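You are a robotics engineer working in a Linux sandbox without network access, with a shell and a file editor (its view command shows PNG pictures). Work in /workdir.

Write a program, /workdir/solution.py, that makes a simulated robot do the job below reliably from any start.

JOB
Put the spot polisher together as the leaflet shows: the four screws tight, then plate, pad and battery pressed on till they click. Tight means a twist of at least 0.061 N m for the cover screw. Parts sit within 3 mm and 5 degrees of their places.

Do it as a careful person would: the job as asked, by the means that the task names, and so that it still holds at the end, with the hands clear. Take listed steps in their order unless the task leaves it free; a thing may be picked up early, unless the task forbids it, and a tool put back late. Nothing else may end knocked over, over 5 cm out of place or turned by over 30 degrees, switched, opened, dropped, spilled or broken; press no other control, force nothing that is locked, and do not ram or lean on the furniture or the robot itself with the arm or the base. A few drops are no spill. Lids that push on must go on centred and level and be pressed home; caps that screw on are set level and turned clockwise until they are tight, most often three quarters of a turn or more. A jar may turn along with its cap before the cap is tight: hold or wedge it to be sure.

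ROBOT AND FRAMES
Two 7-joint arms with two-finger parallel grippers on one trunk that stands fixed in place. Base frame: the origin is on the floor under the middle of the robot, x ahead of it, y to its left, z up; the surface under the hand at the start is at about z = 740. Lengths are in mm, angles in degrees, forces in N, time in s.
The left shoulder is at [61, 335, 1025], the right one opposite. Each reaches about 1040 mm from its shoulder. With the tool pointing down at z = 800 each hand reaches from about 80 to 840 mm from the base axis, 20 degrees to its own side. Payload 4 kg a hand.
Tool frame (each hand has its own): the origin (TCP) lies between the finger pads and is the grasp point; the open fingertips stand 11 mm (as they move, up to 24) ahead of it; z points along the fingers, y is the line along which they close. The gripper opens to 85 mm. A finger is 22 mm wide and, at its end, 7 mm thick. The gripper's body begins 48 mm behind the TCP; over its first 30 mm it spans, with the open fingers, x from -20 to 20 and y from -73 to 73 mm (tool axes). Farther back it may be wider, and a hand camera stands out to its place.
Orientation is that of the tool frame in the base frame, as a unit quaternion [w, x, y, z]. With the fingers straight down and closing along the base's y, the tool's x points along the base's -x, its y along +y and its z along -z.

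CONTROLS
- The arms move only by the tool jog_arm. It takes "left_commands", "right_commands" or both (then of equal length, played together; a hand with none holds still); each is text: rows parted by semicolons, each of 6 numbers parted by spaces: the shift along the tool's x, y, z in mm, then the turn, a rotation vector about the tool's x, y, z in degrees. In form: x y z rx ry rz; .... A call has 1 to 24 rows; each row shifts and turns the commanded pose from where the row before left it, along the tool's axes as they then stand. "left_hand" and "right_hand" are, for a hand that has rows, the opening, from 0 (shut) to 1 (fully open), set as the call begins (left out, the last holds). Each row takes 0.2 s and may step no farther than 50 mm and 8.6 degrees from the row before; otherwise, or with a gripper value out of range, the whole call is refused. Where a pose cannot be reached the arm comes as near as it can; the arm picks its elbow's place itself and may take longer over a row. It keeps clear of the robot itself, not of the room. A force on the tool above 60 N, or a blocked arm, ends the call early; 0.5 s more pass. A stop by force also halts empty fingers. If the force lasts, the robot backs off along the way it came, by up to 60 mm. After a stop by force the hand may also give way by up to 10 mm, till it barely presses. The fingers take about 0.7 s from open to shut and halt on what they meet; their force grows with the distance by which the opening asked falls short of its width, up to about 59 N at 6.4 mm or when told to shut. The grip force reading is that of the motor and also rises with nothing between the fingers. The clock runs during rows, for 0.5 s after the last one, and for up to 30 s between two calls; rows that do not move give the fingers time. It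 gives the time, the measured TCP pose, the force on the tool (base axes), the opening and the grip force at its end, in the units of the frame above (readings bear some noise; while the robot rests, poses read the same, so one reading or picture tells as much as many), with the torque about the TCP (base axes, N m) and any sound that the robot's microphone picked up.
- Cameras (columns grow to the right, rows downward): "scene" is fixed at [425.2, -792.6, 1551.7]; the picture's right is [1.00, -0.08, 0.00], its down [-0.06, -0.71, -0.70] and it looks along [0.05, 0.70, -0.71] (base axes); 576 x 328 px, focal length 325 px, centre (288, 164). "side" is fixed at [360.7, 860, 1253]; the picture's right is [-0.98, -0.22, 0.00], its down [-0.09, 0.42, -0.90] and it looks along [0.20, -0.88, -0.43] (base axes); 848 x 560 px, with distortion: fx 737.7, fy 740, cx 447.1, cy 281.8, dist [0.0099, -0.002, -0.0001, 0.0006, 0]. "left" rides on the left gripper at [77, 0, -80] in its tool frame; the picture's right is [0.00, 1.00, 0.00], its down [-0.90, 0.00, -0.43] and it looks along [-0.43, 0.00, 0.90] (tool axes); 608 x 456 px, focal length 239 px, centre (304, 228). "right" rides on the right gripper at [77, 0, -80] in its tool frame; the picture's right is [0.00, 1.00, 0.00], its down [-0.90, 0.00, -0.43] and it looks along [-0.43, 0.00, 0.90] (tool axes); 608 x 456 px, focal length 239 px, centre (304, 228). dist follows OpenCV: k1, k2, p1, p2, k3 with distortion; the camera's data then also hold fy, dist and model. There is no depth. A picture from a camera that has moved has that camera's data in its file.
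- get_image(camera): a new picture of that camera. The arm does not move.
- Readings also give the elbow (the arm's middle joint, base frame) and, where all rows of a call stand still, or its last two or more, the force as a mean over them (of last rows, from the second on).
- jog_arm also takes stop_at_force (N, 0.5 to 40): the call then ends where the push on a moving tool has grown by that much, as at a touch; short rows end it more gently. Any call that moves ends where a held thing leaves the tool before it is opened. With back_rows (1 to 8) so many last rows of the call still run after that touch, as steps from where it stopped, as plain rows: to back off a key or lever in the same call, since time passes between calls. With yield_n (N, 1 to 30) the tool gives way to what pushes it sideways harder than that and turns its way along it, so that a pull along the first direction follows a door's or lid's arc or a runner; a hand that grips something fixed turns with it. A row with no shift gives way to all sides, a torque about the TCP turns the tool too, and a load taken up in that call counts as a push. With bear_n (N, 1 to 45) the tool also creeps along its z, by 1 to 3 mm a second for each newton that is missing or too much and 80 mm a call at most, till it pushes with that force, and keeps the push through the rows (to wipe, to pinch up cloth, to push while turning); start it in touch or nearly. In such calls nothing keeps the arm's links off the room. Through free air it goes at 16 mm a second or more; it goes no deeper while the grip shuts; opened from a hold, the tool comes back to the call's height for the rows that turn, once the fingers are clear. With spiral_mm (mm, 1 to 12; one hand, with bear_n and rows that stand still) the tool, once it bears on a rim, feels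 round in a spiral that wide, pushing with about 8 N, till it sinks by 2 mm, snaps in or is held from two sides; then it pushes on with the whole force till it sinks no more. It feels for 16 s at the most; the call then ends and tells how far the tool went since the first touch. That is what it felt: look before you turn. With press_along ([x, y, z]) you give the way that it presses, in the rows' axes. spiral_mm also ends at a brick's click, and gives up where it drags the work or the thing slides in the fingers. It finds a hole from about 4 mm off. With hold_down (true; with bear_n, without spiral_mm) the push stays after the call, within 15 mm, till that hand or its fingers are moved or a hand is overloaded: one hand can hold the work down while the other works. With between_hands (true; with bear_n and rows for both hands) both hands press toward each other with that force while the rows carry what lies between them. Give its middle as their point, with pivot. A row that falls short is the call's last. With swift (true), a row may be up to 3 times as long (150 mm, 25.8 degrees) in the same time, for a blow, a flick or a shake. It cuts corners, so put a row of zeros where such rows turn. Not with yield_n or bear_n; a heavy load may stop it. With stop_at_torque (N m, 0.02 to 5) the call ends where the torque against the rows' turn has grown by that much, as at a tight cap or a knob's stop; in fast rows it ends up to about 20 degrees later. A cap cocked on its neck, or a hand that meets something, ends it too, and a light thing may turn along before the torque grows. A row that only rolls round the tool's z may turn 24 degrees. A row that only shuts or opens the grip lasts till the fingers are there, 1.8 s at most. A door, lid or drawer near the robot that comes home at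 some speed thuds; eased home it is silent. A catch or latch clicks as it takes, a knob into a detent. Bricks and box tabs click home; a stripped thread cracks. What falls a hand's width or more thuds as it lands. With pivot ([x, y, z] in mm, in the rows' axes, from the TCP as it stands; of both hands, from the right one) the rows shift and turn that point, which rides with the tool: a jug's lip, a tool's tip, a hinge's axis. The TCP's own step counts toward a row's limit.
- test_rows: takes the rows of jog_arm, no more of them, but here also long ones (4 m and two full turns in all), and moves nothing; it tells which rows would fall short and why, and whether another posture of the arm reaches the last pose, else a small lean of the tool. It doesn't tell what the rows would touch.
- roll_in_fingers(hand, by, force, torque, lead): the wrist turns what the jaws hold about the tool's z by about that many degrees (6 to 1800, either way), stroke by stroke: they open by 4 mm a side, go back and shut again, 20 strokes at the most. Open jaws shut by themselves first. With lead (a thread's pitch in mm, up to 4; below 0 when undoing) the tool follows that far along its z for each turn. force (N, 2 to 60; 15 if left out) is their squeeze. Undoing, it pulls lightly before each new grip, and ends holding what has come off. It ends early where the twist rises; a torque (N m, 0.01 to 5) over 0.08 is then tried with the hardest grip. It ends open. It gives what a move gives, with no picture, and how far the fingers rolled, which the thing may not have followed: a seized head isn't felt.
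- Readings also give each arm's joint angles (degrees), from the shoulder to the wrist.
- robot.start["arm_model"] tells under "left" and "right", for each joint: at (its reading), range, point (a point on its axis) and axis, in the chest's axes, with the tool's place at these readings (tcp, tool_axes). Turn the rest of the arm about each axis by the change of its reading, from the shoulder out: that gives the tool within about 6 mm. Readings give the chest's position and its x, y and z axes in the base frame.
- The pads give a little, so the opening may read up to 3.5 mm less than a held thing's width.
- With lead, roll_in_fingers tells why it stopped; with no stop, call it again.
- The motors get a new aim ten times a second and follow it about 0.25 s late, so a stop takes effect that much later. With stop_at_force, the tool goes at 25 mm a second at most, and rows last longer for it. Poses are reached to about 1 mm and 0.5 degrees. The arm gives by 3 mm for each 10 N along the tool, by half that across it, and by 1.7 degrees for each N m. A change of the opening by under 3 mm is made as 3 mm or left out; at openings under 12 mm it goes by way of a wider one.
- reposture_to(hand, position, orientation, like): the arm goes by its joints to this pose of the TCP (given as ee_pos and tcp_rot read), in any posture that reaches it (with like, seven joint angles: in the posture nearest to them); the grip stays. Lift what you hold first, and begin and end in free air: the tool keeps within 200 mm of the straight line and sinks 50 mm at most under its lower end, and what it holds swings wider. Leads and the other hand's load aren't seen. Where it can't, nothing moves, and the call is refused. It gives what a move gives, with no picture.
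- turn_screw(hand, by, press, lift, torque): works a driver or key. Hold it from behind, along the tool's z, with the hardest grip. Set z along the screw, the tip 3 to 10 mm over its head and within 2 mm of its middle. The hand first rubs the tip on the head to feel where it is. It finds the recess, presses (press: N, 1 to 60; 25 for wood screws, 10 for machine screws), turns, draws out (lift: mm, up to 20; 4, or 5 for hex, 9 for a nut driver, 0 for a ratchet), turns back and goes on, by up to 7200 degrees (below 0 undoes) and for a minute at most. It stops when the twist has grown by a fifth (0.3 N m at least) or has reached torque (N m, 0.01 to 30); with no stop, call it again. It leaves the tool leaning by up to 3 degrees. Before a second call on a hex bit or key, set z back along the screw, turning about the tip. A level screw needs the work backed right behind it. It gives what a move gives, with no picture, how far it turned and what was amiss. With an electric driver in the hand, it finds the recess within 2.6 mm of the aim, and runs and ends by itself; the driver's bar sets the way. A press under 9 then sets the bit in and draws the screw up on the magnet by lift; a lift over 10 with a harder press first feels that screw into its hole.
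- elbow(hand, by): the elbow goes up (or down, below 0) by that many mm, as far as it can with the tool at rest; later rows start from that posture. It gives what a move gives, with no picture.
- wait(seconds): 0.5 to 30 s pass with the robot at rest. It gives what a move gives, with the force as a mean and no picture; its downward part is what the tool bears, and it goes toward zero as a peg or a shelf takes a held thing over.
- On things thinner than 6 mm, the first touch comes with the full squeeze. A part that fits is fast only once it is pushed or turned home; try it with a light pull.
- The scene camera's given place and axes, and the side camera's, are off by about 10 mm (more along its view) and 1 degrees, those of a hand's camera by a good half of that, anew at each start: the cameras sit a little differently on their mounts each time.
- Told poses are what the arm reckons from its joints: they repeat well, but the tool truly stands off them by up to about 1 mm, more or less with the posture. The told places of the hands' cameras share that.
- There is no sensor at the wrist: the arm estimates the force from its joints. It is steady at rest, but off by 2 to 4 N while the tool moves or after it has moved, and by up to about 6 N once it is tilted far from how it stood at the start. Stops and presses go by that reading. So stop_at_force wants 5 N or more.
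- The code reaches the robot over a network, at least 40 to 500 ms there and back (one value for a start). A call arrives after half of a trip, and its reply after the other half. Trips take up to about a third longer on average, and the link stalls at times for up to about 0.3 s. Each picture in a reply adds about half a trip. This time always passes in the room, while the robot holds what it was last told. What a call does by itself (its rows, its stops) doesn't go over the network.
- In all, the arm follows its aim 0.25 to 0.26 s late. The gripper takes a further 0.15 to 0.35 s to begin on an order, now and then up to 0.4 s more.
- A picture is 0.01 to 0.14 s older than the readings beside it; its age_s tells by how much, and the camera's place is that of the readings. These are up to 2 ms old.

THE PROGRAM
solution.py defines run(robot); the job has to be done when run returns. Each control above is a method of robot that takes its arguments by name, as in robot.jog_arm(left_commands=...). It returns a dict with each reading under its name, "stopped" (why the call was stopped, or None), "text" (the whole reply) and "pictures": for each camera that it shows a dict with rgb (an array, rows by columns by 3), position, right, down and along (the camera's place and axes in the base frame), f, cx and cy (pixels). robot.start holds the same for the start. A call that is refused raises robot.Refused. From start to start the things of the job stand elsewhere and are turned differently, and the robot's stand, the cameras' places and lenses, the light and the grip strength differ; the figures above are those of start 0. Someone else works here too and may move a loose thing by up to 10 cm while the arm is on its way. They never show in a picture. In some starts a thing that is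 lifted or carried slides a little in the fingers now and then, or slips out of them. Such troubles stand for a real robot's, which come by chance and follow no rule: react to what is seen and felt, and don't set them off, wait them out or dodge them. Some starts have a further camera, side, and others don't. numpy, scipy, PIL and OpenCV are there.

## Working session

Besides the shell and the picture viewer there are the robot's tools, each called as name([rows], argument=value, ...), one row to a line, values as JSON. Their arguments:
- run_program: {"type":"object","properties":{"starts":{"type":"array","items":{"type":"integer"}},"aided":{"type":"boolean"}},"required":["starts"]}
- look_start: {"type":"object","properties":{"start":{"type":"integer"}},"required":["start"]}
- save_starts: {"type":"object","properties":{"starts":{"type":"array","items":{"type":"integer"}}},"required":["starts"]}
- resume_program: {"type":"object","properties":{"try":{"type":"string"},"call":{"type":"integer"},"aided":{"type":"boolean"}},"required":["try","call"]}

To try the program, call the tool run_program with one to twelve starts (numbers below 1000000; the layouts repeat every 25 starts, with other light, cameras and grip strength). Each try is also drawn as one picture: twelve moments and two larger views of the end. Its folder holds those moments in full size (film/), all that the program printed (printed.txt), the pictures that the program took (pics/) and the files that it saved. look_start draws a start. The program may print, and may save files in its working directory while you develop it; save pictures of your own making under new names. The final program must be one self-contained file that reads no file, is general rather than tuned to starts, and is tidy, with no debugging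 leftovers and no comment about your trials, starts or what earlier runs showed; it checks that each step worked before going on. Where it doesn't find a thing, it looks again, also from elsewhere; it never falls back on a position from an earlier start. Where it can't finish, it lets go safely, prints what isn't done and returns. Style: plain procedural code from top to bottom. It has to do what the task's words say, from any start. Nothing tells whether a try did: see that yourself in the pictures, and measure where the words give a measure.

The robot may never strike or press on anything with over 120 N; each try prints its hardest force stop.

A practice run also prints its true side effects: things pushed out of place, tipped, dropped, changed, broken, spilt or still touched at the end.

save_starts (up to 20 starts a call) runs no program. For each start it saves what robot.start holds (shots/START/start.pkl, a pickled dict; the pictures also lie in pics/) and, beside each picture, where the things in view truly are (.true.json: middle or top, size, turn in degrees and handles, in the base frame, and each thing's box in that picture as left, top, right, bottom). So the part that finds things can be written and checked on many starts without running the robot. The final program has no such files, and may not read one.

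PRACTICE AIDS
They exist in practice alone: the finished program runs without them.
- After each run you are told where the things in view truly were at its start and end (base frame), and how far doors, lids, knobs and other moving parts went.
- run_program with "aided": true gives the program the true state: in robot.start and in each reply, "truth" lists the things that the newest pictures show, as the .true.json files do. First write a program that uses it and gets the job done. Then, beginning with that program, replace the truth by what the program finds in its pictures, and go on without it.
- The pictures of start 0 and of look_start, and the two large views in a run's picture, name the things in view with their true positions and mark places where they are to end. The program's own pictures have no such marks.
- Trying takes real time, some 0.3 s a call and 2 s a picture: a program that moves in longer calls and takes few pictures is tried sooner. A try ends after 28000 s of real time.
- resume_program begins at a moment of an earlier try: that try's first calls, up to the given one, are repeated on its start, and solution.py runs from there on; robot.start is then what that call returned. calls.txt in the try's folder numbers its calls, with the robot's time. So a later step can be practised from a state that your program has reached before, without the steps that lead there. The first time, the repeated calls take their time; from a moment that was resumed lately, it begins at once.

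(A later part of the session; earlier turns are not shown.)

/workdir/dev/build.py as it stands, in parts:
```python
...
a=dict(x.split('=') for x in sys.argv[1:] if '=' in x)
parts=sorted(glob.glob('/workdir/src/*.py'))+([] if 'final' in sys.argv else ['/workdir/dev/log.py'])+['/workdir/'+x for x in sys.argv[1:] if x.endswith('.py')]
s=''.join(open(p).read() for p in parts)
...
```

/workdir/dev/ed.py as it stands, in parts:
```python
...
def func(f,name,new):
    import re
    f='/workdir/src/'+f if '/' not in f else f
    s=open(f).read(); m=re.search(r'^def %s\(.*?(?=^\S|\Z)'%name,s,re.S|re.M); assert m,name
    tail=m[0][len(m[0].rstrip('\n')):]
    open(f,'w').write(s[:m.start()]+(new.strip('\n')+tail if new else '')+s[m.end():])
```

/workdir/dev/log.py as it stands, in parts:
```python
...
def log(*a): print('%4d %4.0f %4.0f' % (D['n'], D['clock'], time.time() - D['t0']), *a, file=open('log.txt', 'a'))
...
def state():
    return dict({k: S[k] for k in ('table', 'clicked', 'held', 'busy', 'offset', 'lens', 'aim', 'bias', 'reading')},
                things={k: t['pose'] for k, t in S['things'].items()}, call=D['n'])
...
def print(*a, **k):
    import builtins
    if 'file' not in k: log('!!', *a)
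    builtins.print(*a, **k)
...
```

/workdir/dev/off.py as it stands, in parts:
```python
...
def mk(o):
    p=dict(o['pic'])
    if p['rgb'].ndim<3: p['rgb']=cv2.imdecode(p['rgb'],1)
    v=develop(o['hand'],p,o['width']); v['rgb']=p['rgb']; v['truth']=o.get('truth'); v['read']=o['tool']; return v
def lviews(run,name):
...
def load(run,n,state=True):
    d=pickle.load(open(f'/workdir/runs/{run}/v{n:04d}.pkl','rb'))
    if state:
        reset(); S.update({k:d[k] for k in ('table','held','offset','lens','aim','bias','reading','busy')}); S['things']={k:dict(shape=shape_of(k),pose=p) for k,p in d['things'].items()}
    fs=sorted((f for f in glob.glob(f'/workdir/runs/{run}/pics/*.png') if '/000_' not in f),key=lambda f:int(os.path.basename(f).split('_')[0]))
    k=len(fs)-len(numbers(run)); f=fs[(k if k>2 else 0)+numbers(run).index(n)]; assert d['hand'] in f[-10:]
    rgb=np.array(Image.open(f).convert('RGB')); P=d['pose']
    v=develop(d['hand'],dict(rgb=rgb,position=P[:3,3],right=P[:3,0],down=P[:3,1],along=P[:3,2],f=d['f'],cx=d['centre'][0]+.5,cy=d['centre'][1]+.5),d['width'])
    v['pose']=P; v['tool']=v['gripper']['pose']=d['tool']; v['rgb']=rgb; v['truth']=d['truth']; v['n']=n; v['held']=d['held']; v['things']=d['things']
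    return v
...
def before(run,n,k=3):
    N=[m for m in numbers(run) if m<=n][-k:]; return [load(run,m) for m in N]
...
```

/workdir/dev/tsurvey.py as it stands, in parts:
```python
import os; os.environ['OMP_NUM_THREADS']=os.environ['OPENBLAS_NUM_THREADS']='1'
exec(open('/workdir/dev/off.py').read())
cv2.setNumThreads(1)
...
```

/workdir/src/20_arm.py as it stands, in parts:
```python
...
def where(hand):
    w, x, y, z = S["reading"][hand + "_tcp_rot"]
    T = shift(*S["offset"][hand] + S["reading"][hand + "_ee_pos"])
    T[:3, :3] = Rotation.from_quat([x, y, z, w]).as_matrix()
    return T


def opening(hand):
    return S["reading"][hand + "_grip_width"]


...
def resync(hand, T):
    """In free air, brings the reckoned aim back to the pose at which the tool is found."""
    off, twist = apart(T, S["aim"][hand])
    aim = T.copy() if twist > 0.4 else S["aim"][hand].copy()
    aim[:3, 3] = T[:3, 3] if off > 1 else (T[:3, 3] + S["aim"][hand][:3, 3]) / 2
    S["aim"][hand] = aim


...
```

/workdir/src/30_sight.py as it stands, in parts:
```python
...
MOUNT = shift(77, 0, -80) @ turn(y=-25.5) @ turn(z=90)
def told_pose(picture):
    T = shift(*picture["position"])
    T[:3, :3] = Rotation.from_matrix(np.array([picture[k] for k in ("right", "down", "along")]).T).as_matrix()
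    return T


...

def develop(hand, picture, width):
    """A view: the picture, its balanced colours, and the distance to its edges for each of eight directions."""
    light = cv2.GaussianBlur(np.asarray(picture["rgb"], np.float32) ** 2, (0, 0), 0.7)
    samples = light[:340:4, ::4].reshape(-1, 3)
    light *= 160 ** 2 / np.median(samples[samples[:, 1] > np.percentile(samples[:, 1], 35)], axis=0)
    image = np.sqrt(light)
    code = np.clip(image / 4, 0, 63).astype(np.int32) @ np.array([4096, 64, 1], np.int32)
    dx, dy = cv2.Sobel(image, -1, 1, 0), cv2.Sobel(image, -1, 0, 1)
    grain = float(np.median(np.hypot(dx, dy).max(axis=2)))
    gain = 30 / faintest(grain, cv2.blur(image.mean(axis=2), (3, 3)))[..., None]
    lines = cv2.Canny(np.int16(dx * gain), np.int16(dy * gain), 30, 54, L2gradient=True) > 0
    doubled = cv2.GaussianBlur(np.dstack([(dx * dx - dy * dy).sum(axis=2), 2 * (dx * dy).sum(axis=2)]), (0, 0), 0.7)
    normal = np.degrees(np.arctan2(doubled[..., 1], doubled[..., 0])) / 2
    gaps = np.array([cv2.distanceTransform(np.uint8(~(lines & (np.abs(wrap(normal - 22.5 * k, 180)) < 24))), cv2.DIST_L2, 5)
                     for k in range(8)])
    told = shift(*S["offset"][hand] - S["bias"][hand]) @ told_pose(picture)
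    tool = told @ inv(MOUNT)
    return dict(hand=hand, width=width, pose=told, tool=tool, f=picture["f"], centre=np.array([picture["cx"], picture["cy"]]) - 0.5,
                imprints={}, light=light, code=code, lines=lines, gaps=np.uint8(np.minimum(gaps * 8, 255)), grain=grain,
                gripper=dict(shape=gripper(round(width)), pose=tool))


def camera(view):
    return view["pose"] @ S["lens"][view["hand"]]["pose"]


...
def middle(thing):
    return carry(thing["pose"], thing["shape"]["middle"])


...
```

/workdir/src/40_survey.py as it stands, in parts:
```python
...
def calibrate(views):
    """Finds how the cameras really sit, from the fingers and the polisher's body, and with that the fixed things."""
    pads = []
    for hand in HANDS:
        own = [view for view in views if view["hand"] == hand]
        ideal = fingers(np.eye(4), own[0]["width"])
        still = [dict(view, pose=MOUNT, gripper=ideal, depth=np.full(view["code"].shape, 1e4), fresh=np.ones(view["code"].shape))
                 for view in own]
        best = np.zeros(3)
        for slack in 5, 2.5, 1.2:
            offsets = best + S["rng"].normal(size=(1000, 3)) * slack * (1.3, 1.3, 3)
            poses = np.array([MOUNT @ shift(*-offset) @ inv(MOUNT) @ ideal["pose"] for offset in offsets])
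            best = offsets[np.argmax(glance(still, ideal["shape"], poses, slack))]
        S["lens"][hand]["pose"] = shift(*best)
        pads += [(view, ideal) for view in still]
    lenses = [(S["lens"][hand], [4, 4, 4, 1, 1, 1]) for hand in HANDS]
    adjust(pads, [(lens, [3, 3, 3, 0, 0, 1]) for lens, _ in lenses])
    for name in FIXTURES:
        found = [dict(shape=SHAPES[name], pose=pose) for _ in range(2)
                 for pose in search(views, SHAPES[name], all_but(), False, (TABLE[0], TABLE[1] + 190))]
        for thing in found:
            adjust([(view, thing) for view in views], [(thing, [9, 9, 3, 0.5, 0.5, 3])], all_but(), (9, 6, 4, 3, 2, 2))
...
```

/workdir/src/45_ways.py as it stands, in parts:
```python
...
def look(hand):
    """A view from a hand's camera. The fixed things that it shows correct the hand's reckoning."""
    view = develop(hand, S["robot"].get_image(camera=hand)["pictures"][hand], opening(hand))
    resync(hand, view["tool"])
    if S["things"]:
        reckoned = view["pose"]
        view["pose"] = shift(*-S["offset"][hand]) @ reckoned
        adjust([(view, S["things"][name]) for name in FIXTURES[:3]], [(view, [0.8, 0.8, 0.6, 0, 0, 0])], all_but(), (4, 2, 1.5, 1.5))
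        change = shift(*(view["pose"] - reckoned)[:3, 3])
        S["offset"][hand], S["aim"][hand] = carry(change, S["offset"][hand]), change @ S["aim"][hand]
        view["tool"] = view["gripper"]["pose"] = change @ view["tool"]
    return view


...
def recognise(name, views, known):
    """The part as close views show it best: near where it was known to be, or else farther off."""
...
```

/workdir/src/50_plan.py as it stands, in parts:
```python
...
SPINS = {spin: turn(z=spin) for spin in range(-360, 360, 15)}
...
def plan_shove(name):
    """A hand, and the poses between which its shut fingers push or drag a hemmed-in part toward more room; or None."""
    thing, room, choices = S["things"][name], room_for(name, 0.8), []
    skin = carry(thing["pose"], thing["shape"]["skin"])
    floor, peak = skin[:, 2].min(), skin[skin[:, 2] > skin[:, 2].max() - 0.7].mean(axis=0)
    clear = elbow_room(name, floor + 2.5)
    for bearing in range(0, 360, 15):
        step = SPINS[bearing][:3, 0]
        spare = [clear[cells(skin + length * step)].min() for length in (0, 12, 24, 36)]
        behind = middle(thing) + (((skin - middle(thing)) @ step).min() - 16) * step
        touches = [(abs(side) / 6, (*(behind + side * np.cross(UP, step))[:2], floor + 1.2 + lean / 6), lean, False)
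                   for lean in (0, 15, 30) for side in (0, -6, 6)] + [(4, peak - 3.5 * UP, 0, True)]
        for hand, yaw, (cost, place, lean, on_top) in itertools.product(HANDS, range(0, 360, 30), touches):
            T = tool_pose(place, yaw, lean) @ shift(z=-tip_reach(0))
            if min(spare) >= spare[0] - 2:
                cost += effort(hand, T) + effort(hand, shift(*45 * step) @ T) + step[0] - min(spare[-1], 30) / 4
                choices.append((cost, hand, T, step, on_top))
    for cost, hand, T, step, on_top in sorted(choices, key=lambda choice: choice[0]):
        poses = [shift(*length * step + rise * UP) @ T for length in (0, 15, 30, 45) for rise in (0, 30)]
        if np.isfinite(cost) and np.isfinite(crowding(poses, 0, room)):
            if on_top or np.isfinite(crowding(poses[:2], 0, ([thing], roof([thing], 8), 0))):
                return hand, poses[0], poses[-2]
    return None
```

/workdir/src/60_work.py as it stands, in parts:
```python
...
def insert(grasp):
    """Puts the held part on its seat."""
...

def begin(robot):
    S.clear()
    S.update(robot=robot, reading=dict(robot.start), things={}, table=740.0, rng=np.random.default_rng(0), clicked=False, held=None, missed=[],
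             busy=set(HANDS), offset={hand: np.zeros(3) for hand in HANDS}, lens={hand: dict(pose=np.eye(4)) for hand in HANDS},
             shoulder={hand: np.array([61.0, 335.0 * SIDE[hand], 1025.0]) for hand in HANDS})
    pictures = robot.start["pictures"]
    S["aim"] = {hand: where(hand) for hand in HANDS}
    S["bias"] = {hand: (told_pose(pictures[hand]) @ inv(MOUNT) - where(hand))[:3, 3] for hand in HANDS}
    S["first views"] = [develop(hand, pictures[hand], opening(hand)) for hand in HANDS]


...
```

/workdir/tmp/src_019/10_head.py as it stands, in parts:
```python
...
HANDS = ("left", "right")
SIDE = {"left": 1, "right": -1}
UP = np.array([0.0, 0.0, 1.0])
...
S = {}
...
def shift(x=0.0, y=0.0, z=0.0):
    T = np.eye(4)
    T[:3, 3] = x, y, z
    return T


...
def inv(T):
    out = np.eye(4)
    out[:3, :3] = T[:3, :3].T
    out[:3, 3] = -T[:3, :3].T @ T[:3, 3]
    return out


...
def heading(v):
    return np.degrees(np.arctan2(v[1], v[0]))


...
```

```bash
cd /workdir; cat > tmp/e1.py <<'E'
import sys; sys.path.insert(0,'dev'); from ed import *
sub('src/30_sight.py','def develop(hand, picture, width):','def develop(hand, picture, tool, width):')
sub('src/30_sight.py','''    told = shift(*S["offset"][hand] - S["bias"][hand]) @ told_pose(picture)
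    tool = told @ inv(MOUNT)
    return dict(hand=hand, width=width, pose=told, tool=tool, f=picture["f"], centre=np.array([picture["cx"], picture["cy"]]) - 0.5,
                imprints={}, light=light, code=code, lines=lines, gaps=np.uint8(np.minimum(gaps * 8, 255)), grain=grain,
                gripper=dict(shape=gripper(round(width)), pose=tool))''',
'''    return dict(hand=hand, width=width, pose=tool @ MOUNT, tool=tool, gripper=dict(shape=gripper(round(width)), pose=tool),
                f=picture["f"], centre=np.array([picture["cx"], picture["cy"]]) - 0.5, imprints={},
                light=light, code=code, gaps=np.uint8(np.minimum(gaps * 8, 255)), grain=grain)''')
sub('src/40_survey.py','''        best = np.zeros(3)
''','''        best, eye = np.zeros(3), camera(still[0])
''')
sub('src/40_survey.py','MOUNT @ shift(*-offset) @ inv(MOUNT) @','eye @ shift(*-offset) @ inv(eye) @')
sub('src/40_survey.py','S["lens"][hand]["pose"] = shift(*best)','S["lens"][hand]["pose"] = S["lens"][hand]["pose"] @ shift(*best)')
sub('src/45_ways.py','''["pictures"][hand], opening(hand))
    resync(hand, view["tool"])
''','''["pictures"][hand], where(hand), opening(hand))
    resync(hand, view["tool"])
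''')
func('src/60_work.py','begin','''def begin(robot):
    S.clear()
    S.update(robot=robot, reading=dict(robot.start), rng=np.random.default_rng(0), table=740.0, things={}, missed=[],
             held=None, clicked=False, busy=set(HANDS), offset={hand: np.zeros(3) for hand in HANDS},
             shoulder={hand: np.array([61.0, 335.0 * SIDE[hand], 1025.0]) for hand in HANDS})
    pictures = robot.start["pictures"]
    S["aim"] = {hand: where(hand) for hand in HANDS}
    S["lens"] = {hand: dict(pose=inv(where(hand) @ MOUNT) @ told_pose(pictures[hand])) for hand in HANDS}
    S["first views"] = [develop(hand, pictures[hand], where(hand), opening(hand)) for hand in HANDS]
''')
sub('dev/log.py',"'aim', 'bias', 'reading'","'aim', 'reading'")
sub('dev/off.py',"'aim','bias','reading'","'aim','reading'")
sub('dev/off.py',"v=develop(o['hand'],p,o['width'])","v=develop(o['hand'],p,o['tool'],o['width'])")
sub('dev/off.py',"cy=d['centre'][1]+.5),d['width'])","cy=d['centre'][1]+.5),d['tool'],d['width'])")
sub('src/50_plan.py','''        touches = [(abs(side) / 6, (*(behind + side * np.cross(UP, step))[:2], floor + 1.2 + lean / 6), lean, False)
                   for lean in (0, 15, 30) for side in (0, -6, 6)] + [(4, peak - 3.5 * UP, 0, True)]
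''','''        touches = [(abs(side) / 6, (*(behind + side * across)[:2], floor + 1.2 + lean / 6), lean, False)
                   for lean in (0, 15, 30) for side in (0, -6, 6)]
        touches += [(4 + abs(side) / 6, peak + side * across - 3.5 * UP, 0, True) for side in (0, -4, 4)]
''')
sub('src/50_plan.py','''        step = SPINS[bearing][:3, 0]
''','''        step, across = SPINS[bearing][:3, :2].T
''')
E
python3 tmp/e1.py; grep -n '"lines"\|bias' src/*.py
cat > tmp/t.py <<'E'
exec(open('/workdir/dev/off.py').read())
for n in 304,321,349:
    V=before('027_start103',n,3); S['things']['screw 4']=x=recognise('screw 4',V,S['things']['screw 4'])
    t=time.time(); p=plan_shove('screw 4'); print(middle(x),heading(x['pose'][:3,2]),'%.1fs'%(time.time()-t), p and (p[0],p[1][:3,3],p[2][:3,3],heading(p[1][:3,0]),p[1][2,2]))
E
python3 tmp/t.py; cat dev/tsurvey.py | head -30
```

```text
[ 583.41 -260.74  744.04] -179.13189187288904 8.3s None
[ 594.64 -260.42  744.24] -177.6188956193858 8.1s None
[ 606.62 -259.97  744.1 ] -178.6315816575533 8.0s None
import os; os.environ['OMP_NUM_THREADS']=os.environ['OPENBLAS_NUM_THREADS']='1'
exec(open('/workdir/dev/off.py').read())
cv2.setNumThreads(1)
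from multiprocessing import Pool
def one(run):
    reset(); V=lviews(run,'survey'); T=truths(V); F=true_fixture(T); t=time.time(); out=[]
    calibrate(V); t1=time.time()
    lf=[x for x in T if 'leaflet' in x['name']]
    o=run[4:]+' '+' '.join('%s %.2f'%((S['things'][k]['pose'][:3,3]-F[k]['pose'][:3,3]).round(0 if k!='body' else 1),S['things'][k]['merit']) for k in F)
    if lf: o+=' leaf %.2f %s %.0f'%(S['things']['leaflet']['merit'],(mid(S['things']['leaflet'])-lf[0]['centre']).round(0),wrap(heading(S['things']['leaflet']['pose'][:3,1])-lf[0]['yaw'],180))
    take_stock(V,EASIEST_FIRST); o+=' t %.0f %.0f\n    '%(t1-t,time.time()-t1)
    for k in EASIEST_FIRST:
        x=S['things'].get(k)
        if not x: o+=' %s MISSING'%k; continue
        c=min([t for t in T if NAMES.get(t['name'])==k.rstrip(' 1234')],key=lambda t:norm(mid(x)-t['centre']))
        e=norm(mid(x)-c['centre']); de=tilt(x)-c['tilt']
        o+=' %s %.2f'%(k[:3],x['merit'])+(' ERR %s %.0f'%((mid(x)-c['centre']).round(0),de) if e>3.3 or abs(de)>7 else '')
    pickle.dump(dict(lens={h:S['lens'][h]['pose'] for h in HANDS},views=[v['pose'] for v in V],things={k:x['pose'] for k,x in S['things'].items()},table=S['table'],bias=S['bias']),open(f'/workdir/tmp/{run}.pkl','wb'))
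    return o
if __name__=='__main__':
    runs=[r if '_' in r else '008_start'+r for r in sys.argv[1:]] or RUNS
    with Pool(2) as p:
        for o in p.imap(one,runs): print(o,flush=True)
```

```bash
cd /workdir; ls; wc -l src/*; ls runs 2>/dev/null | tail -5
```

```text
dev
pics
runs
shots
solution.py
src
start0
tmp
   88 src/10_head.py
  241 src/15_shapes.py
  104 src/20_arm.py
  357 src/30_sight.py
  100 src/40_survey.py
  200 src/45_ways.py
  226 src/50_plan.py
  369 src/60_work.py
 1685 total
027_start108
027_start110
027_start113
027_start115
028_start106
```

```bash
cd /workdir; cat src/10_head.py src/15_shapes.py src/20_arm.py
```

```text
"""Assembles the spot polisher. Lengths are in mm, angles in degrees, poses are 4 x 4 matrices."""
import functools
import itertools

import cv2
import numpy as np
from scipy.spatial.transform import Rotation

HANDS = ("left", "right")
SIDE = {"left": 1, "right": -1}
UP = np.array([0.0, 0.0, 1.0])
DOWN = np.diag([-1.0, 1.0, -1.0, 1.0])
S = {}


class Trouble(Exception):
    """A step did not work out, but may be tried again."""


class Lost(Exception):
    """The job cannot go on."""


# ---------------------------------------------------------------- poses

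def shift(x=0.0, y=0.0, z=0.0):
    T = np.eye(4)
    T[:3, 3] = x, y, z
    return T


def turn(x=0.0, y=0.0, z=0.0):
    T = np.eye(4)
    T[:3, :3] = cv2.Rodrigues(np.radians([x, y, z], dtype=float))[0]
    return T


def nudge(step):
    return shift(*step[:3]) @ turn(*step[3:])


def inv(T):
    out = np.eye(4)
    out[:3, :3] = T[:3, :3].T
    out[:3, 3] = -T[:3, :3].T @ T[:3, 3]
    return out


def carry(T, points):
    return np.asarray(points, float) @ T[:3, :3].T + T[:3, 3]


def rotvec(T):
    return Rotation.from_matrix(T[:3, :3]).as_rotvec(degrees=True)


def norm(v):
    return np.sqrt(np.sum(np.square(v), axis=-1))


def unit(v):
    return v / (norm(v)[..., None] + 1e-9)


def wrap(angle, period=360.0):
    return (angle + period / 2) % period - period / 2


def heading(v):
    return np.degrees(np.arctan2(v[1], v[0]))


def angle_between(a, b):
    return np.degrees(np.arccos(np.clip(unit(a) @ unit(b), -1, 1)))


def swing(a, b):
    """The shortest turn that takes direction a to direction b."""
    return turn(*(unit(np.cross(a, b)) * angle_between(a, b)))


def apart(A, B):
    return norm(A[:3, 3] - B[:3, 3]), norm(rotvec(inv(A) @ B))


def tool_pose(place, yaw, lean=0.0):
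    """Fingers down, camera on the side that yaw names, fingers leaning toward that side by lean."""
    return shift(*place) @ turn(z=yaw) @ turn(y=-lean) @ turn(z=180) @ DOWN


# ---------------------------------------------------------------- shapes

PAINTS = {  # log red/green, log blue/green and log brightness against the table, and the spread of the last
    "steel": (0.0, 0.01, -0.3, 0.7), "black": (0.0, 0.0, -1.6, 0.95), "paper": (0.02, -0.04, 0.0, 0.3),
    "red": (0.42, 0.02, -0.5, 0.6), "blue": (-0.06, 0.33, -0.4, 0.6), "yellow": (0.15, -0.65, -0.5, 0.55),
    "brass": (0.16, -0.5, -0.45, 0.55), "orange": (0.53, -0.7, -0.55, 0.45), "purple": (0.25, 0.21, -0.85, 0.7),
    "beige": (0.05, -0.12, -0.2, 0.4), "wood": (0.2, -0.31, -0.4, 0.4)}


def box(paint, low, high, hx, hy, x=0.0, y=0.0, corner=0.5, rough=False, step=2.0):
    """An upright prism. A rough one only stands in for a shape whose edges lie elsewhere."""
    return dict(paint=list(PAINTS).index(paint), low=low, high=high, half=np.array([hx, hy]), middle=np.array([x, y]),
                corner=corner, rough=rough, step=step, hole=False)


def disc(paint, low, high, radius, x=0.0, y=0.0, **options):
    return box(paint, low, high, radius, radius, x, y, radius, **options)


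def hole(prism):
    """Cuts the prism out, and all above it; one that begins at height 0 goes right through."""
    return dict(prism, hole=True)


def prism_gap(prism, x, y, z):
    (hx, hy), corner = prism["half"].tolist(), prism["corner"]
    u = np.abs(x - float(prism["middle"][0])) - (hx - corner)
    v = np.abs(y - float(prism["middle"][1])) - (hy - corner)
    side = np.sqrt(np.maximum(u, 0) ** 2 + np.maximum(v, 0) ** 2) + np.minimum(np.maximum(u, v), 0) - corner
    if prism["hole"] and prism["low"] == 0:
        return side
    lid = prism["low"] - z if prism["hole"] else np.maximum(prism["low"] - z, z - prism["high"])
    return np.sqrt(np.maximum(side, 0) ** 2 + np.maximum(lid, 0) ** 2) + np.minimum(np.maximum(side, lid), 0)


def solid_gap(prisms, points):
    """Signed distance of the points from the solid."""
    x, y, z = np.ascontiguousarray(points.T, dtype=np.float32)
    gaps = np.full(len(points), 1e3, np.float32)
    for prism in prisms:
        own = prism_gap(prism, x, y, z)
        gaps = np.maximum(gaps, -own) if prism["hole"] else np.minimum(gaps, own)
    return gaps


def owner(prisms, points):
    """The last prism on whose surface each point lies, or -1 off the solid's surface."""
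    touched = np.array([np.abs(prism_gap(prism, *points.T)) < 0.1 for prism in prisms])
    last = len(prisms) - 1 - np.argmax(touched[::-1], axis=0)
    return np.where(np.abs(solid_gap(prisms, points)) < 0.1, last, -1)


def extreme(prism, normals):
    """The points of a prism's outline that lie farthest along the normals."""
    return prism["middle"] + np.sign(normals) * (prism["half"] - prism["corner"]) + prism["corner"] * normals


def outline(prism):
    """Evenly spaced points round a prism, and their tangents."""
    angles = np.radians(np.arange(2.5, 363, 5))
    loop = extreme(prism, np.c_[np.cos(angles), np.sin(angles)])
    length = np.r_[0, np.cumsum(norm(np.diff(loop, axis=0)))]
    marks = np.linspace(0, length[-1], max(16, int(length[-1] / prism["step"])), endpoint=False)
    here, ahead, behind = (np.stack([np.interp((marks + lead) % length[-1], length, c) for c in loop.T], axis=1)
                           for lead in (0, 0.3, -0.3))
    return here, unit(ahead - behind)


def lift(points, z):
    return np.c_[points, np.full(len(points), z)]


def levels(low, high, step):
    return np.linspace(low, high, int((high - low) / step) + 2)


def build(prisms, cues=(), turns=24, lies=(0,), **facts):
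    """A shape: its prisms, points on its skin and on its creases, and what else is known of it."""
    skin, creases = [], [np.zeros((0, 6))]
    for prism in prisms:
        loop, tangents = outline(prism)
        grid = np.stack(np.meshgrid(*(levels(m - h, m + h, prism["step"])
                                      for m, h in zip(prism["middle"], prism["half"]))), axis=-1).reshape(-1, 2)
        grid = grid[prism_gap(prism, *grid.T, prism["low"]) < 0.01]
        skin += [lift(loop, z) for z in levels(prism["low"], prism["high"], prism["step"])]
        for z in prism["low"], prism["high"]:
            skin.append(lift(grid, z))
            if not prism["rough"]:
                creases.append(np.c_[lift(loop, z), lift(tangents, 0)])
    skin, creases = np.vstack(skin), np.vstack(creases)
    owners = owner(prisms, skin)
    skin, owners = skin[owners >= 0], owners[owners >= 0]
    paints = np.array([prism["paint"] for prism in prisms] + [-1])
    across = 0.5 * np.cross(creases[:, 3:], UP)
    outer, here, inner = (paints[owner(prisms, creases[:, :3] + k * across)] for k in (1, 0, -1))
    low, high = skin.min(axis=0), skin.max(axis=0)
    return dict(facts, cues=cues, turns=turns, lies=lies, prisms=prisms, skin=skin, owners=owners, paints=paints[owners], middle=(low + high) / 2,
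                size=high - low, creases=creases[(here >= 0) & ((outer != inner) | (outer < 0))],
                bounds=box("steel", low[2], high[2], *(high - low)[:2] / 2, *(high + low)[:2] / 2))


def gap(thing, points, near=12.0):
    """Signed distance of the points from a thing; beyond near it is only a lower bound."""
    local = carry(inv(thing["pose"]), points)
    gaps = solid_gap([thing["shape"]["bounds"]], local)
    close = gaps < near
    if close.any():
        gaps[close] = solid_gap(thing["shape"]["prisms"], local[close])
    return gaps


def hidden(points, eye, things):
    """Which points the things hide from the eye."""
    blocked = np.zeros(len(points), bool)
    for thing in things:
        shape, T = thing["shape"], inv(thing["pose"])
        starts, rays = carry(T, points), carry(T, eye) - carry(T, points)
        ways = unit(rays) + 1e-9
        walls = (shape["middle"] + np.array([-0.5, 0.5])[:, None, None] * shape["size"] - starts) / ways
        enter, leave = np.maximum(walls.min(axis=0).max(axis=1), 1), np.minimum(walls.max(axis=0).min(axis=1), norm(rays) - 45)
        crossing = np.flatnonzero((enter < leave) & ~blocked)
        if len(crossing):
            shares = np.linspace(enter[crossing], leave[crossing], 30).T
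            probes = starts[crossing, None] + shares[..., None] * ways[crossing, None]
            blocked[crossing] = (solid_gap(shape["prisms"], probes.reshape(-1, 3)).reshape(-1, 30) < -0.25).any(axis=1)
    return blocked


def edges(shape, eye):
    """Points and tangents of a shape's creases and of the sides that the eye sees edge-on."""
    found = [shape["creases"]]
    for prism in shape["prisms"]:
        if prism["hole"] or prism["rough"] or prism_gap(prism, eye[0], eye[1], prism["low"]) < 3:
            continue
        for sign in 1, -1:
            place = prism["middle"]
            for _ in range(3):
                place = extreme(prism, sign * unit(np.array([eye[1] - place[1], place[0] - eye[0]])))
            found.append([[*place, z, 0, 0, 1] for z in levels(prism["low"], prism["high"], prism["step"])])
    found = np.vstack(found)
    return found[np.abs(solid_gap(shape["prisms"], found[:, :3])) < 0.1]


def tip_reach(width):
    """How far the fingertips stand ahead of the TCP at an opening."""
    return float(np.sqrt(57.15 ** 2 - (width / 2 - 5.87) ** 2) - 32.84)


@functools.lru_cache(None)
def gripper(width):
    h, tip = width / 2, tip_reach(width)
    prisms = [box("black", -95, -48, 20, 62 + width / 8, rough=True, step=8), disc("black", -128, -78, 39, rough=True, step=9),
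              box("black", -120, -79, 13, 16, -40, rough=True, step=8), box("black", -125, -78, 20, 17, 82, rough=True, step=8),
              box("black", -175, -126, 66, 46, 19, rough=True, step=12), disc("black", -370, -175, 50, rough=True, step=18)]
    for side in 1, -1:
        prisms += [box("black", -50, tip - 37.5, 15, 16, 0, side * (h + 16), rough=True, step=6),
                   box("black", tip - 37.5, tip - 14, 8, 3, 0, side * (h + 10), rough=True, step=3.5),
                   box("black", tip - 14, tip - 7, 6, 1.5, 0, side * (h + 8.5), rough=True, step=3.5),
                   box("black", tip - 37.5, tip - 1.5, 11, 3.5, 0, side * (h + 3.5), rough=True, step=3.5),
                   box("black", tip - 1.5, tip, 9.5, 3.5, 0, side * (h + 3.5), rough=True, step=3.5)]
    return build(prisms)


def fingers(tool, width):
    """The two finger pads as the camera sees them, with their rounded ends."""
    half = width / 2 + 0.25
    pads = [box("black", z, z + 7, 11, 18.75, 0, tip_reach(width) - 18.75, corner=3.4, step=1.5) for z in (half, -half - 7)]
    return dict(shape=build(pads), pose=tool @ turn(x=90))


def bearing(colour, radius, height, band, bore):
    return [disc("steel", 0, height, radius), disc(colour, 0, height, band[1]), disc("steel", 0, height, band[0]),
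            hole(disc("steel", 0, height, bore))]


def corners(x, y):
    return [(x, y), (-x, y), (-x, -y), (x, -y)]


def grip(width, low, high, heights, spins=range(0, 360, 15), offset=0.0):
    """Where the fingers may close: on a stretch of the part's height, from the given sides."""
    return dict(width=width, low=low, high=high, heights=heights, spins=list(spins), offset=offset)


SCREW_PLACES = corners(27, 27)
SHAPES = {
    "body": build(
        [box("black", 0, 4, 50, 162, y=-107, corner=3), box("purple", 4, 64, 30, 44, y=-81, rough=True),
         box("black", 4, 58, 25, 31, y=-155, rough=True), box("steel", 4, 22, 42, 6, y=-108, rough=True),
         box("purple", 8, 56, 31, 35, y=-220, corner=6), hole(box("black", 36, 56, 9.3, 13.3, y=-220)),
         box("steel", 8, 66, 38, 38, corner=6), hole(box("steel", 63, 66, 34.4, 34.4, corner=3)), hole(disc("steel", 49, 63, 24)),
         hole(disc("steel", 42, 49, 9.8)), *(hole(disc("black", 45, 63, 2.6, *at)) for at in SCREW_PLACES)],
        ["purple"], turns=1),
    "key stand": build(
        [box("wood", 0, 11, 48, 85, corner=3), disc("wood", 11, 40, 8, 25, -45), disc("black", 40, 95, 2.2, 25, -45),
         box("red", 95, 110, 7.5, 39.5, 25, -45, corner=4), *(hole(disc("black", 0, 11, 2.7, -25, y)) for y in (-60, -20, 20, 60))],
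        ["wood"], turns=1),
    "block": build(
        [box("wood", 0, 22, 36, 85, corner=3), hole(disc("black", 3, 22, 4.3, y=45)), hole(box("wood", 3, 22, 9.6, 13.6, y=-35))],
        ["wood"], turns=1),
    "leaflet": build([box("paper", 0, 300, 1.5, 210, step=3)], ["paper"], turns=1, lies=[30], printed=True),
    "red bearing": build(
        bearing("red", 9.4, 11.8, (5.5, 8.3), 4.2), ["red"], reversible=True,
        seat=shift(z=42), drops=[2, 3.5], grips=[grip(19, 0, 11.5, [7.5])]),
    "spindle": build(
        [disc("steel", 0, 9, 3.9), disc("steel", 9, 16, 21.4), disc("steel", 16, 79, 4.9)], ["steel"], lies=[0, 30, 105],
        seat=shift(z=45), grips=[grip(10, 17, 78, [45, 65])]),
    "cover": build(
        [box("steel", 0, 6, 33.5, 33.5, corner=3), disc("steel", 6, 8.5, 23.5), disc("steel", 8.5, 21.3, 15.4),
         hole(disc("steel", 15, 21.3, 11.6)), hole(disc("steel", 0, 15, 5.7)), *(hole(disc("steel", 0, 6, 2.7, *at)) for at in SCREW_PLACES)],
        ["steel"], turns=4, seat=shift(z=63), grips=[grip(31, 9, 21, [15]), grip(67, 0, 6, [3], range(0, 360, 90))]),
    "screw": build(
        [disc("black", 0, 18, 2.4, step=1.2), disc("black", 18, 23, 4.1, step=1.2), hole(disc("black", 20, 23, 2.2, step=1.2))],
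        ["black"], lies=[84, 84, 0], seat=shift(z=56), places=SCREW_PLACES, thread=5, drops=[4, 6], grips=[grip(8.5, 18, 23, [20.5]), grip(5, 1, 5, [3])]),
    "blue bearing": build(
        bearing("blue", 10.9, 13.8, (6.6, 9.5), 5.2), ["blue"], reversible=True,
        seat=shift(z=78), drops=[1.5, 3], grips=[grip(22, 0, 13.5, [8.5])]),
    "spacer": build(
        [disc("steel", 0, 9, 8.9), hole(disc("steel", 0, 9, 5.2))], ["steel"], reversible=True,
        seat=shift(z=92), grips=[grip(18, 0, 9, [4.5])]),
    "counterweight": build(
        [disc("brass", 0, 11.8, 19.8), hole(box("brass", 0, 11.8, 16, 24, -8)), disc("brass", 0, 11.8, 10.8), hole(disc("brass", 0, 11.8, 5.4))],
        ["brass"], turns=1, reversible=True, seat=shift(z=101) @ turn(z=-90),
        grips=[grip(31, 0, 11.8, [6], range(-120, -59, 15), 4.5), grip(31, 0, 11.8, [6], range(60, 121, 15), -4.5)]),
    "shroud": build(
        [disc("purple", 0, 42, 27.9), hole(disc("purple", 0, 42, 24))], ["purple"], reversible=True,
        seat=shift(z=69), grips=[grip(56, 0, 42, [28])]),
    "plate": build(
        [disc("black", 0, 13.5, 10), disc("yellow", 13.5, 22.5, 24.7), disc("black", 22.5, 23.7, 23.1), disc("black", 23.7, 31, 2.7)],
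        ["yellow"], seat=shift(z=114), click=1, press=(13, 23.7), grips=[grip(50, 13.5, 22.5, [18]), grip(5.6, 24, 31, [28])]),
    "pad": build(
        [disc("steel", 0, 4, 27.7), disc("orange", 4, 21.6, 27.9), hole(disc("black", 0, 21.6, 4.4))],
        ["orange"], seat=shift(z=137), click=2, press=(0, 21.6), soft=32, grips=[grip(56, 0, 21.6, [11])]),
    "battery": build(
        [box("black", 0, 19.5, 9, 13), box("purple", 19.5, 31.5, 25.3, 33.2, corner=2), box("beige", 31.5, 57.6, 25.3, 33.2, corner=3),
         box("beige", 57.6, 59, 23.5, 31.5, corner=3, rough=True)],
        ["purple", "beige"], turns=2, seat=shift(0, -220, 39), click=12, tippy=True, press=(0, 59),
        grips=[grip(51, 20, 57, [44], (90, 270)), grip(66.5, 20, 57, [44], (0, 180))]),
}


# ---------------------------------------------------------------- arms

def posture(hand, T):
    """Shoulder-to-wrist distance, forearm roll, wrist bend and hand roll with the elbow up."""
    z = T[:3, 2]
    span = T[:3, 3] - 309.5 * z - S["shoulder"][hand]
    reach = norm(span)
    along = min((reach ** 2 + 420.8 ** 2 - 314.3 ** 2) / (2 * reach), 420.0)
    hinge = unit(np.cross(UP, span))
    elbow = (along * span + np.sqrt(420.8 ** 2 - along ** 2) * np.cross(span, hinge)) / reach
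    forearm = unit(span - elbow)
    bend_axis = unit(np.cross(forearm, z))
    roll = heading([bend_axis @ -T[:3, 1], bend_axis @ -T[:3, 0]])
    return reach, angle_between(hinge, bend_axis), angle_between(forearm, z), roll


def strain(hand, T):
    """How awkward a pose is for an arm; infinite where it is out of reach."""
    reach, forearm_roll, bend, roll = posture(hand, T)
    wrist = T[:3, 3] - 309.5 * T[:3, 2]
    if not (330 < reach < 724 and forearm_roll < 100 and 22 < bend < 111 and wrist[0] > 230):
        return np.inf
    return (roll / 150) ** 4 + (forearm_roll / 100) ** 2 + max(0, reach - 680) / 60 + max(0, 34 - bend) / 12


def call(name, **args):
    try:
        reply = getattr(S["robot"], name)(**args)
    except S["robot"].Refused as refusal:
        raise Trouble("a move was refused: %s" % refusal)
    S["reading"].update({k: v for k, v in reply.items() if k.startswith(HANDS)})
    S["clicked"] |= "snap" in str(reply.get("heard"))
    return reply


def where(hand):
    w, x, y, z = S["reading"][hand + "_tcp_rot"]
    T = shift(*S["offset"][hand] + S["reading"][hand + "_ee_pos"])
    T[:3, :3] = Rotation.from_quat([x, y, z, w]).as_matrix()
    return T


def opening(hand):
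    return S["reading"][hand + "_grip_width"]


def jog(hand, poses, width=None, **options):
    """Plays the poses as rows. Gives the last reply; it is marked as stopped if the arm fell short."""
    for first in range(0, len(poses), 24):
        stops = [S["aim"][hand], *poses[first:first + 24]]
        steps = [inv(A) @ B for A, B in zip(stops, stops[1:])]
        args = {hand + "_commands": "; ".join(" ".join("%.3f" % v for v in (*T[:3, 3], *rotvec(T))) for T in steps), **options}
        if width is not None and first == 0:
            args[hand + "_hand"] = float(np.clip(width / 85, 0, 1))
        reply = call("jog_arm", **args)
        S["aim"][hand] = stops[-1]
        if reply["stopped"] or "out of reach" in reply["text"]:
            S["aim"][hand] = where(hand)
            return dict(reply, stopped=reply["stopped"] or "out of reach")
    return reply


def stay(hand, width=None, rows=1, **options):
    return jog(hand, [S["aim"][hand]] * rows, width, **options)


def resync(hand, T):
    """In free air, brings the reckoned aim back to the pose at which the tool is found."""
    off, twist = apart(T, S["aim"][hand])
    aim = T.copy() if twist > 0.4 else S["aim"][hand].copy()
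    aim[:3, 3] = T[:3, 3] if off > 1 else (T[:3, 3] + S["aim"][hand][:3, 3]) / 2
    S["aim"][hand] = aim


def between(A, B, stride=45.0, extra=0.0):
    """Poses along the straight way from A to B; extra adds whole turns about the vertical."""
    leans = [rotvec(swing(-UP, T[:3, 2])) for T in (A, B)]
    yaws = [heading((turn(*-lean) @ T)[:3, 0]) for lean, T in zip(leans, (A, B))]
    spin = wrap(yaws[1] - yaws[0]) + extra
    count = int(max(norm(B[:3, 3] - A[:3, 3]) / stride, np.hypot(norm(leans[1] - leans[0]), spin) / 7.5)) + 1
    return [turn(*(leans[0] + t * (leans[1] - leans[0]))) @ turn(z=yaws[0] + t * spin + 180) @ DOWN
            + shift(*(A[:3, 3] + t * (B[:3, 3] - A[:3, 3]))) - np.eye(4)
            for t in np.arange(1, count + 1) / count]


def way(hand, A, B, stride=45.0, roll=None):
    """The way from A to B on which the hand does not roll past its stop."""
    poses = between(A, B, stride)
    rolls = np.unwrap([posture(hand, A)[3] if roll is None else roll] + [posture(hand, T)[3] for T in poses], period=360)
    over = 360 * round((rolls[-1] - posture(hand, B)[3]) / 360)
    return between(A, B, stride, over) if over else poses


def hand_roll(hand):
    return SIDE[hand] * S["reading"][hand + "_joint angles"][6]


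def move(hand, targets, stride=45.0, width=None, rests=0, **options):
    """Goes through the targets on straight ways, and rests there for some rows. Gives the reply."""
    stops = [S["aim"][hand], *targets]
    poses = [T for A, B in zip(stops, stops[1:]) for T in between(A, B, stride)]
    return jog(hand, poses + poses[-1:] * rests, width, **options)
```

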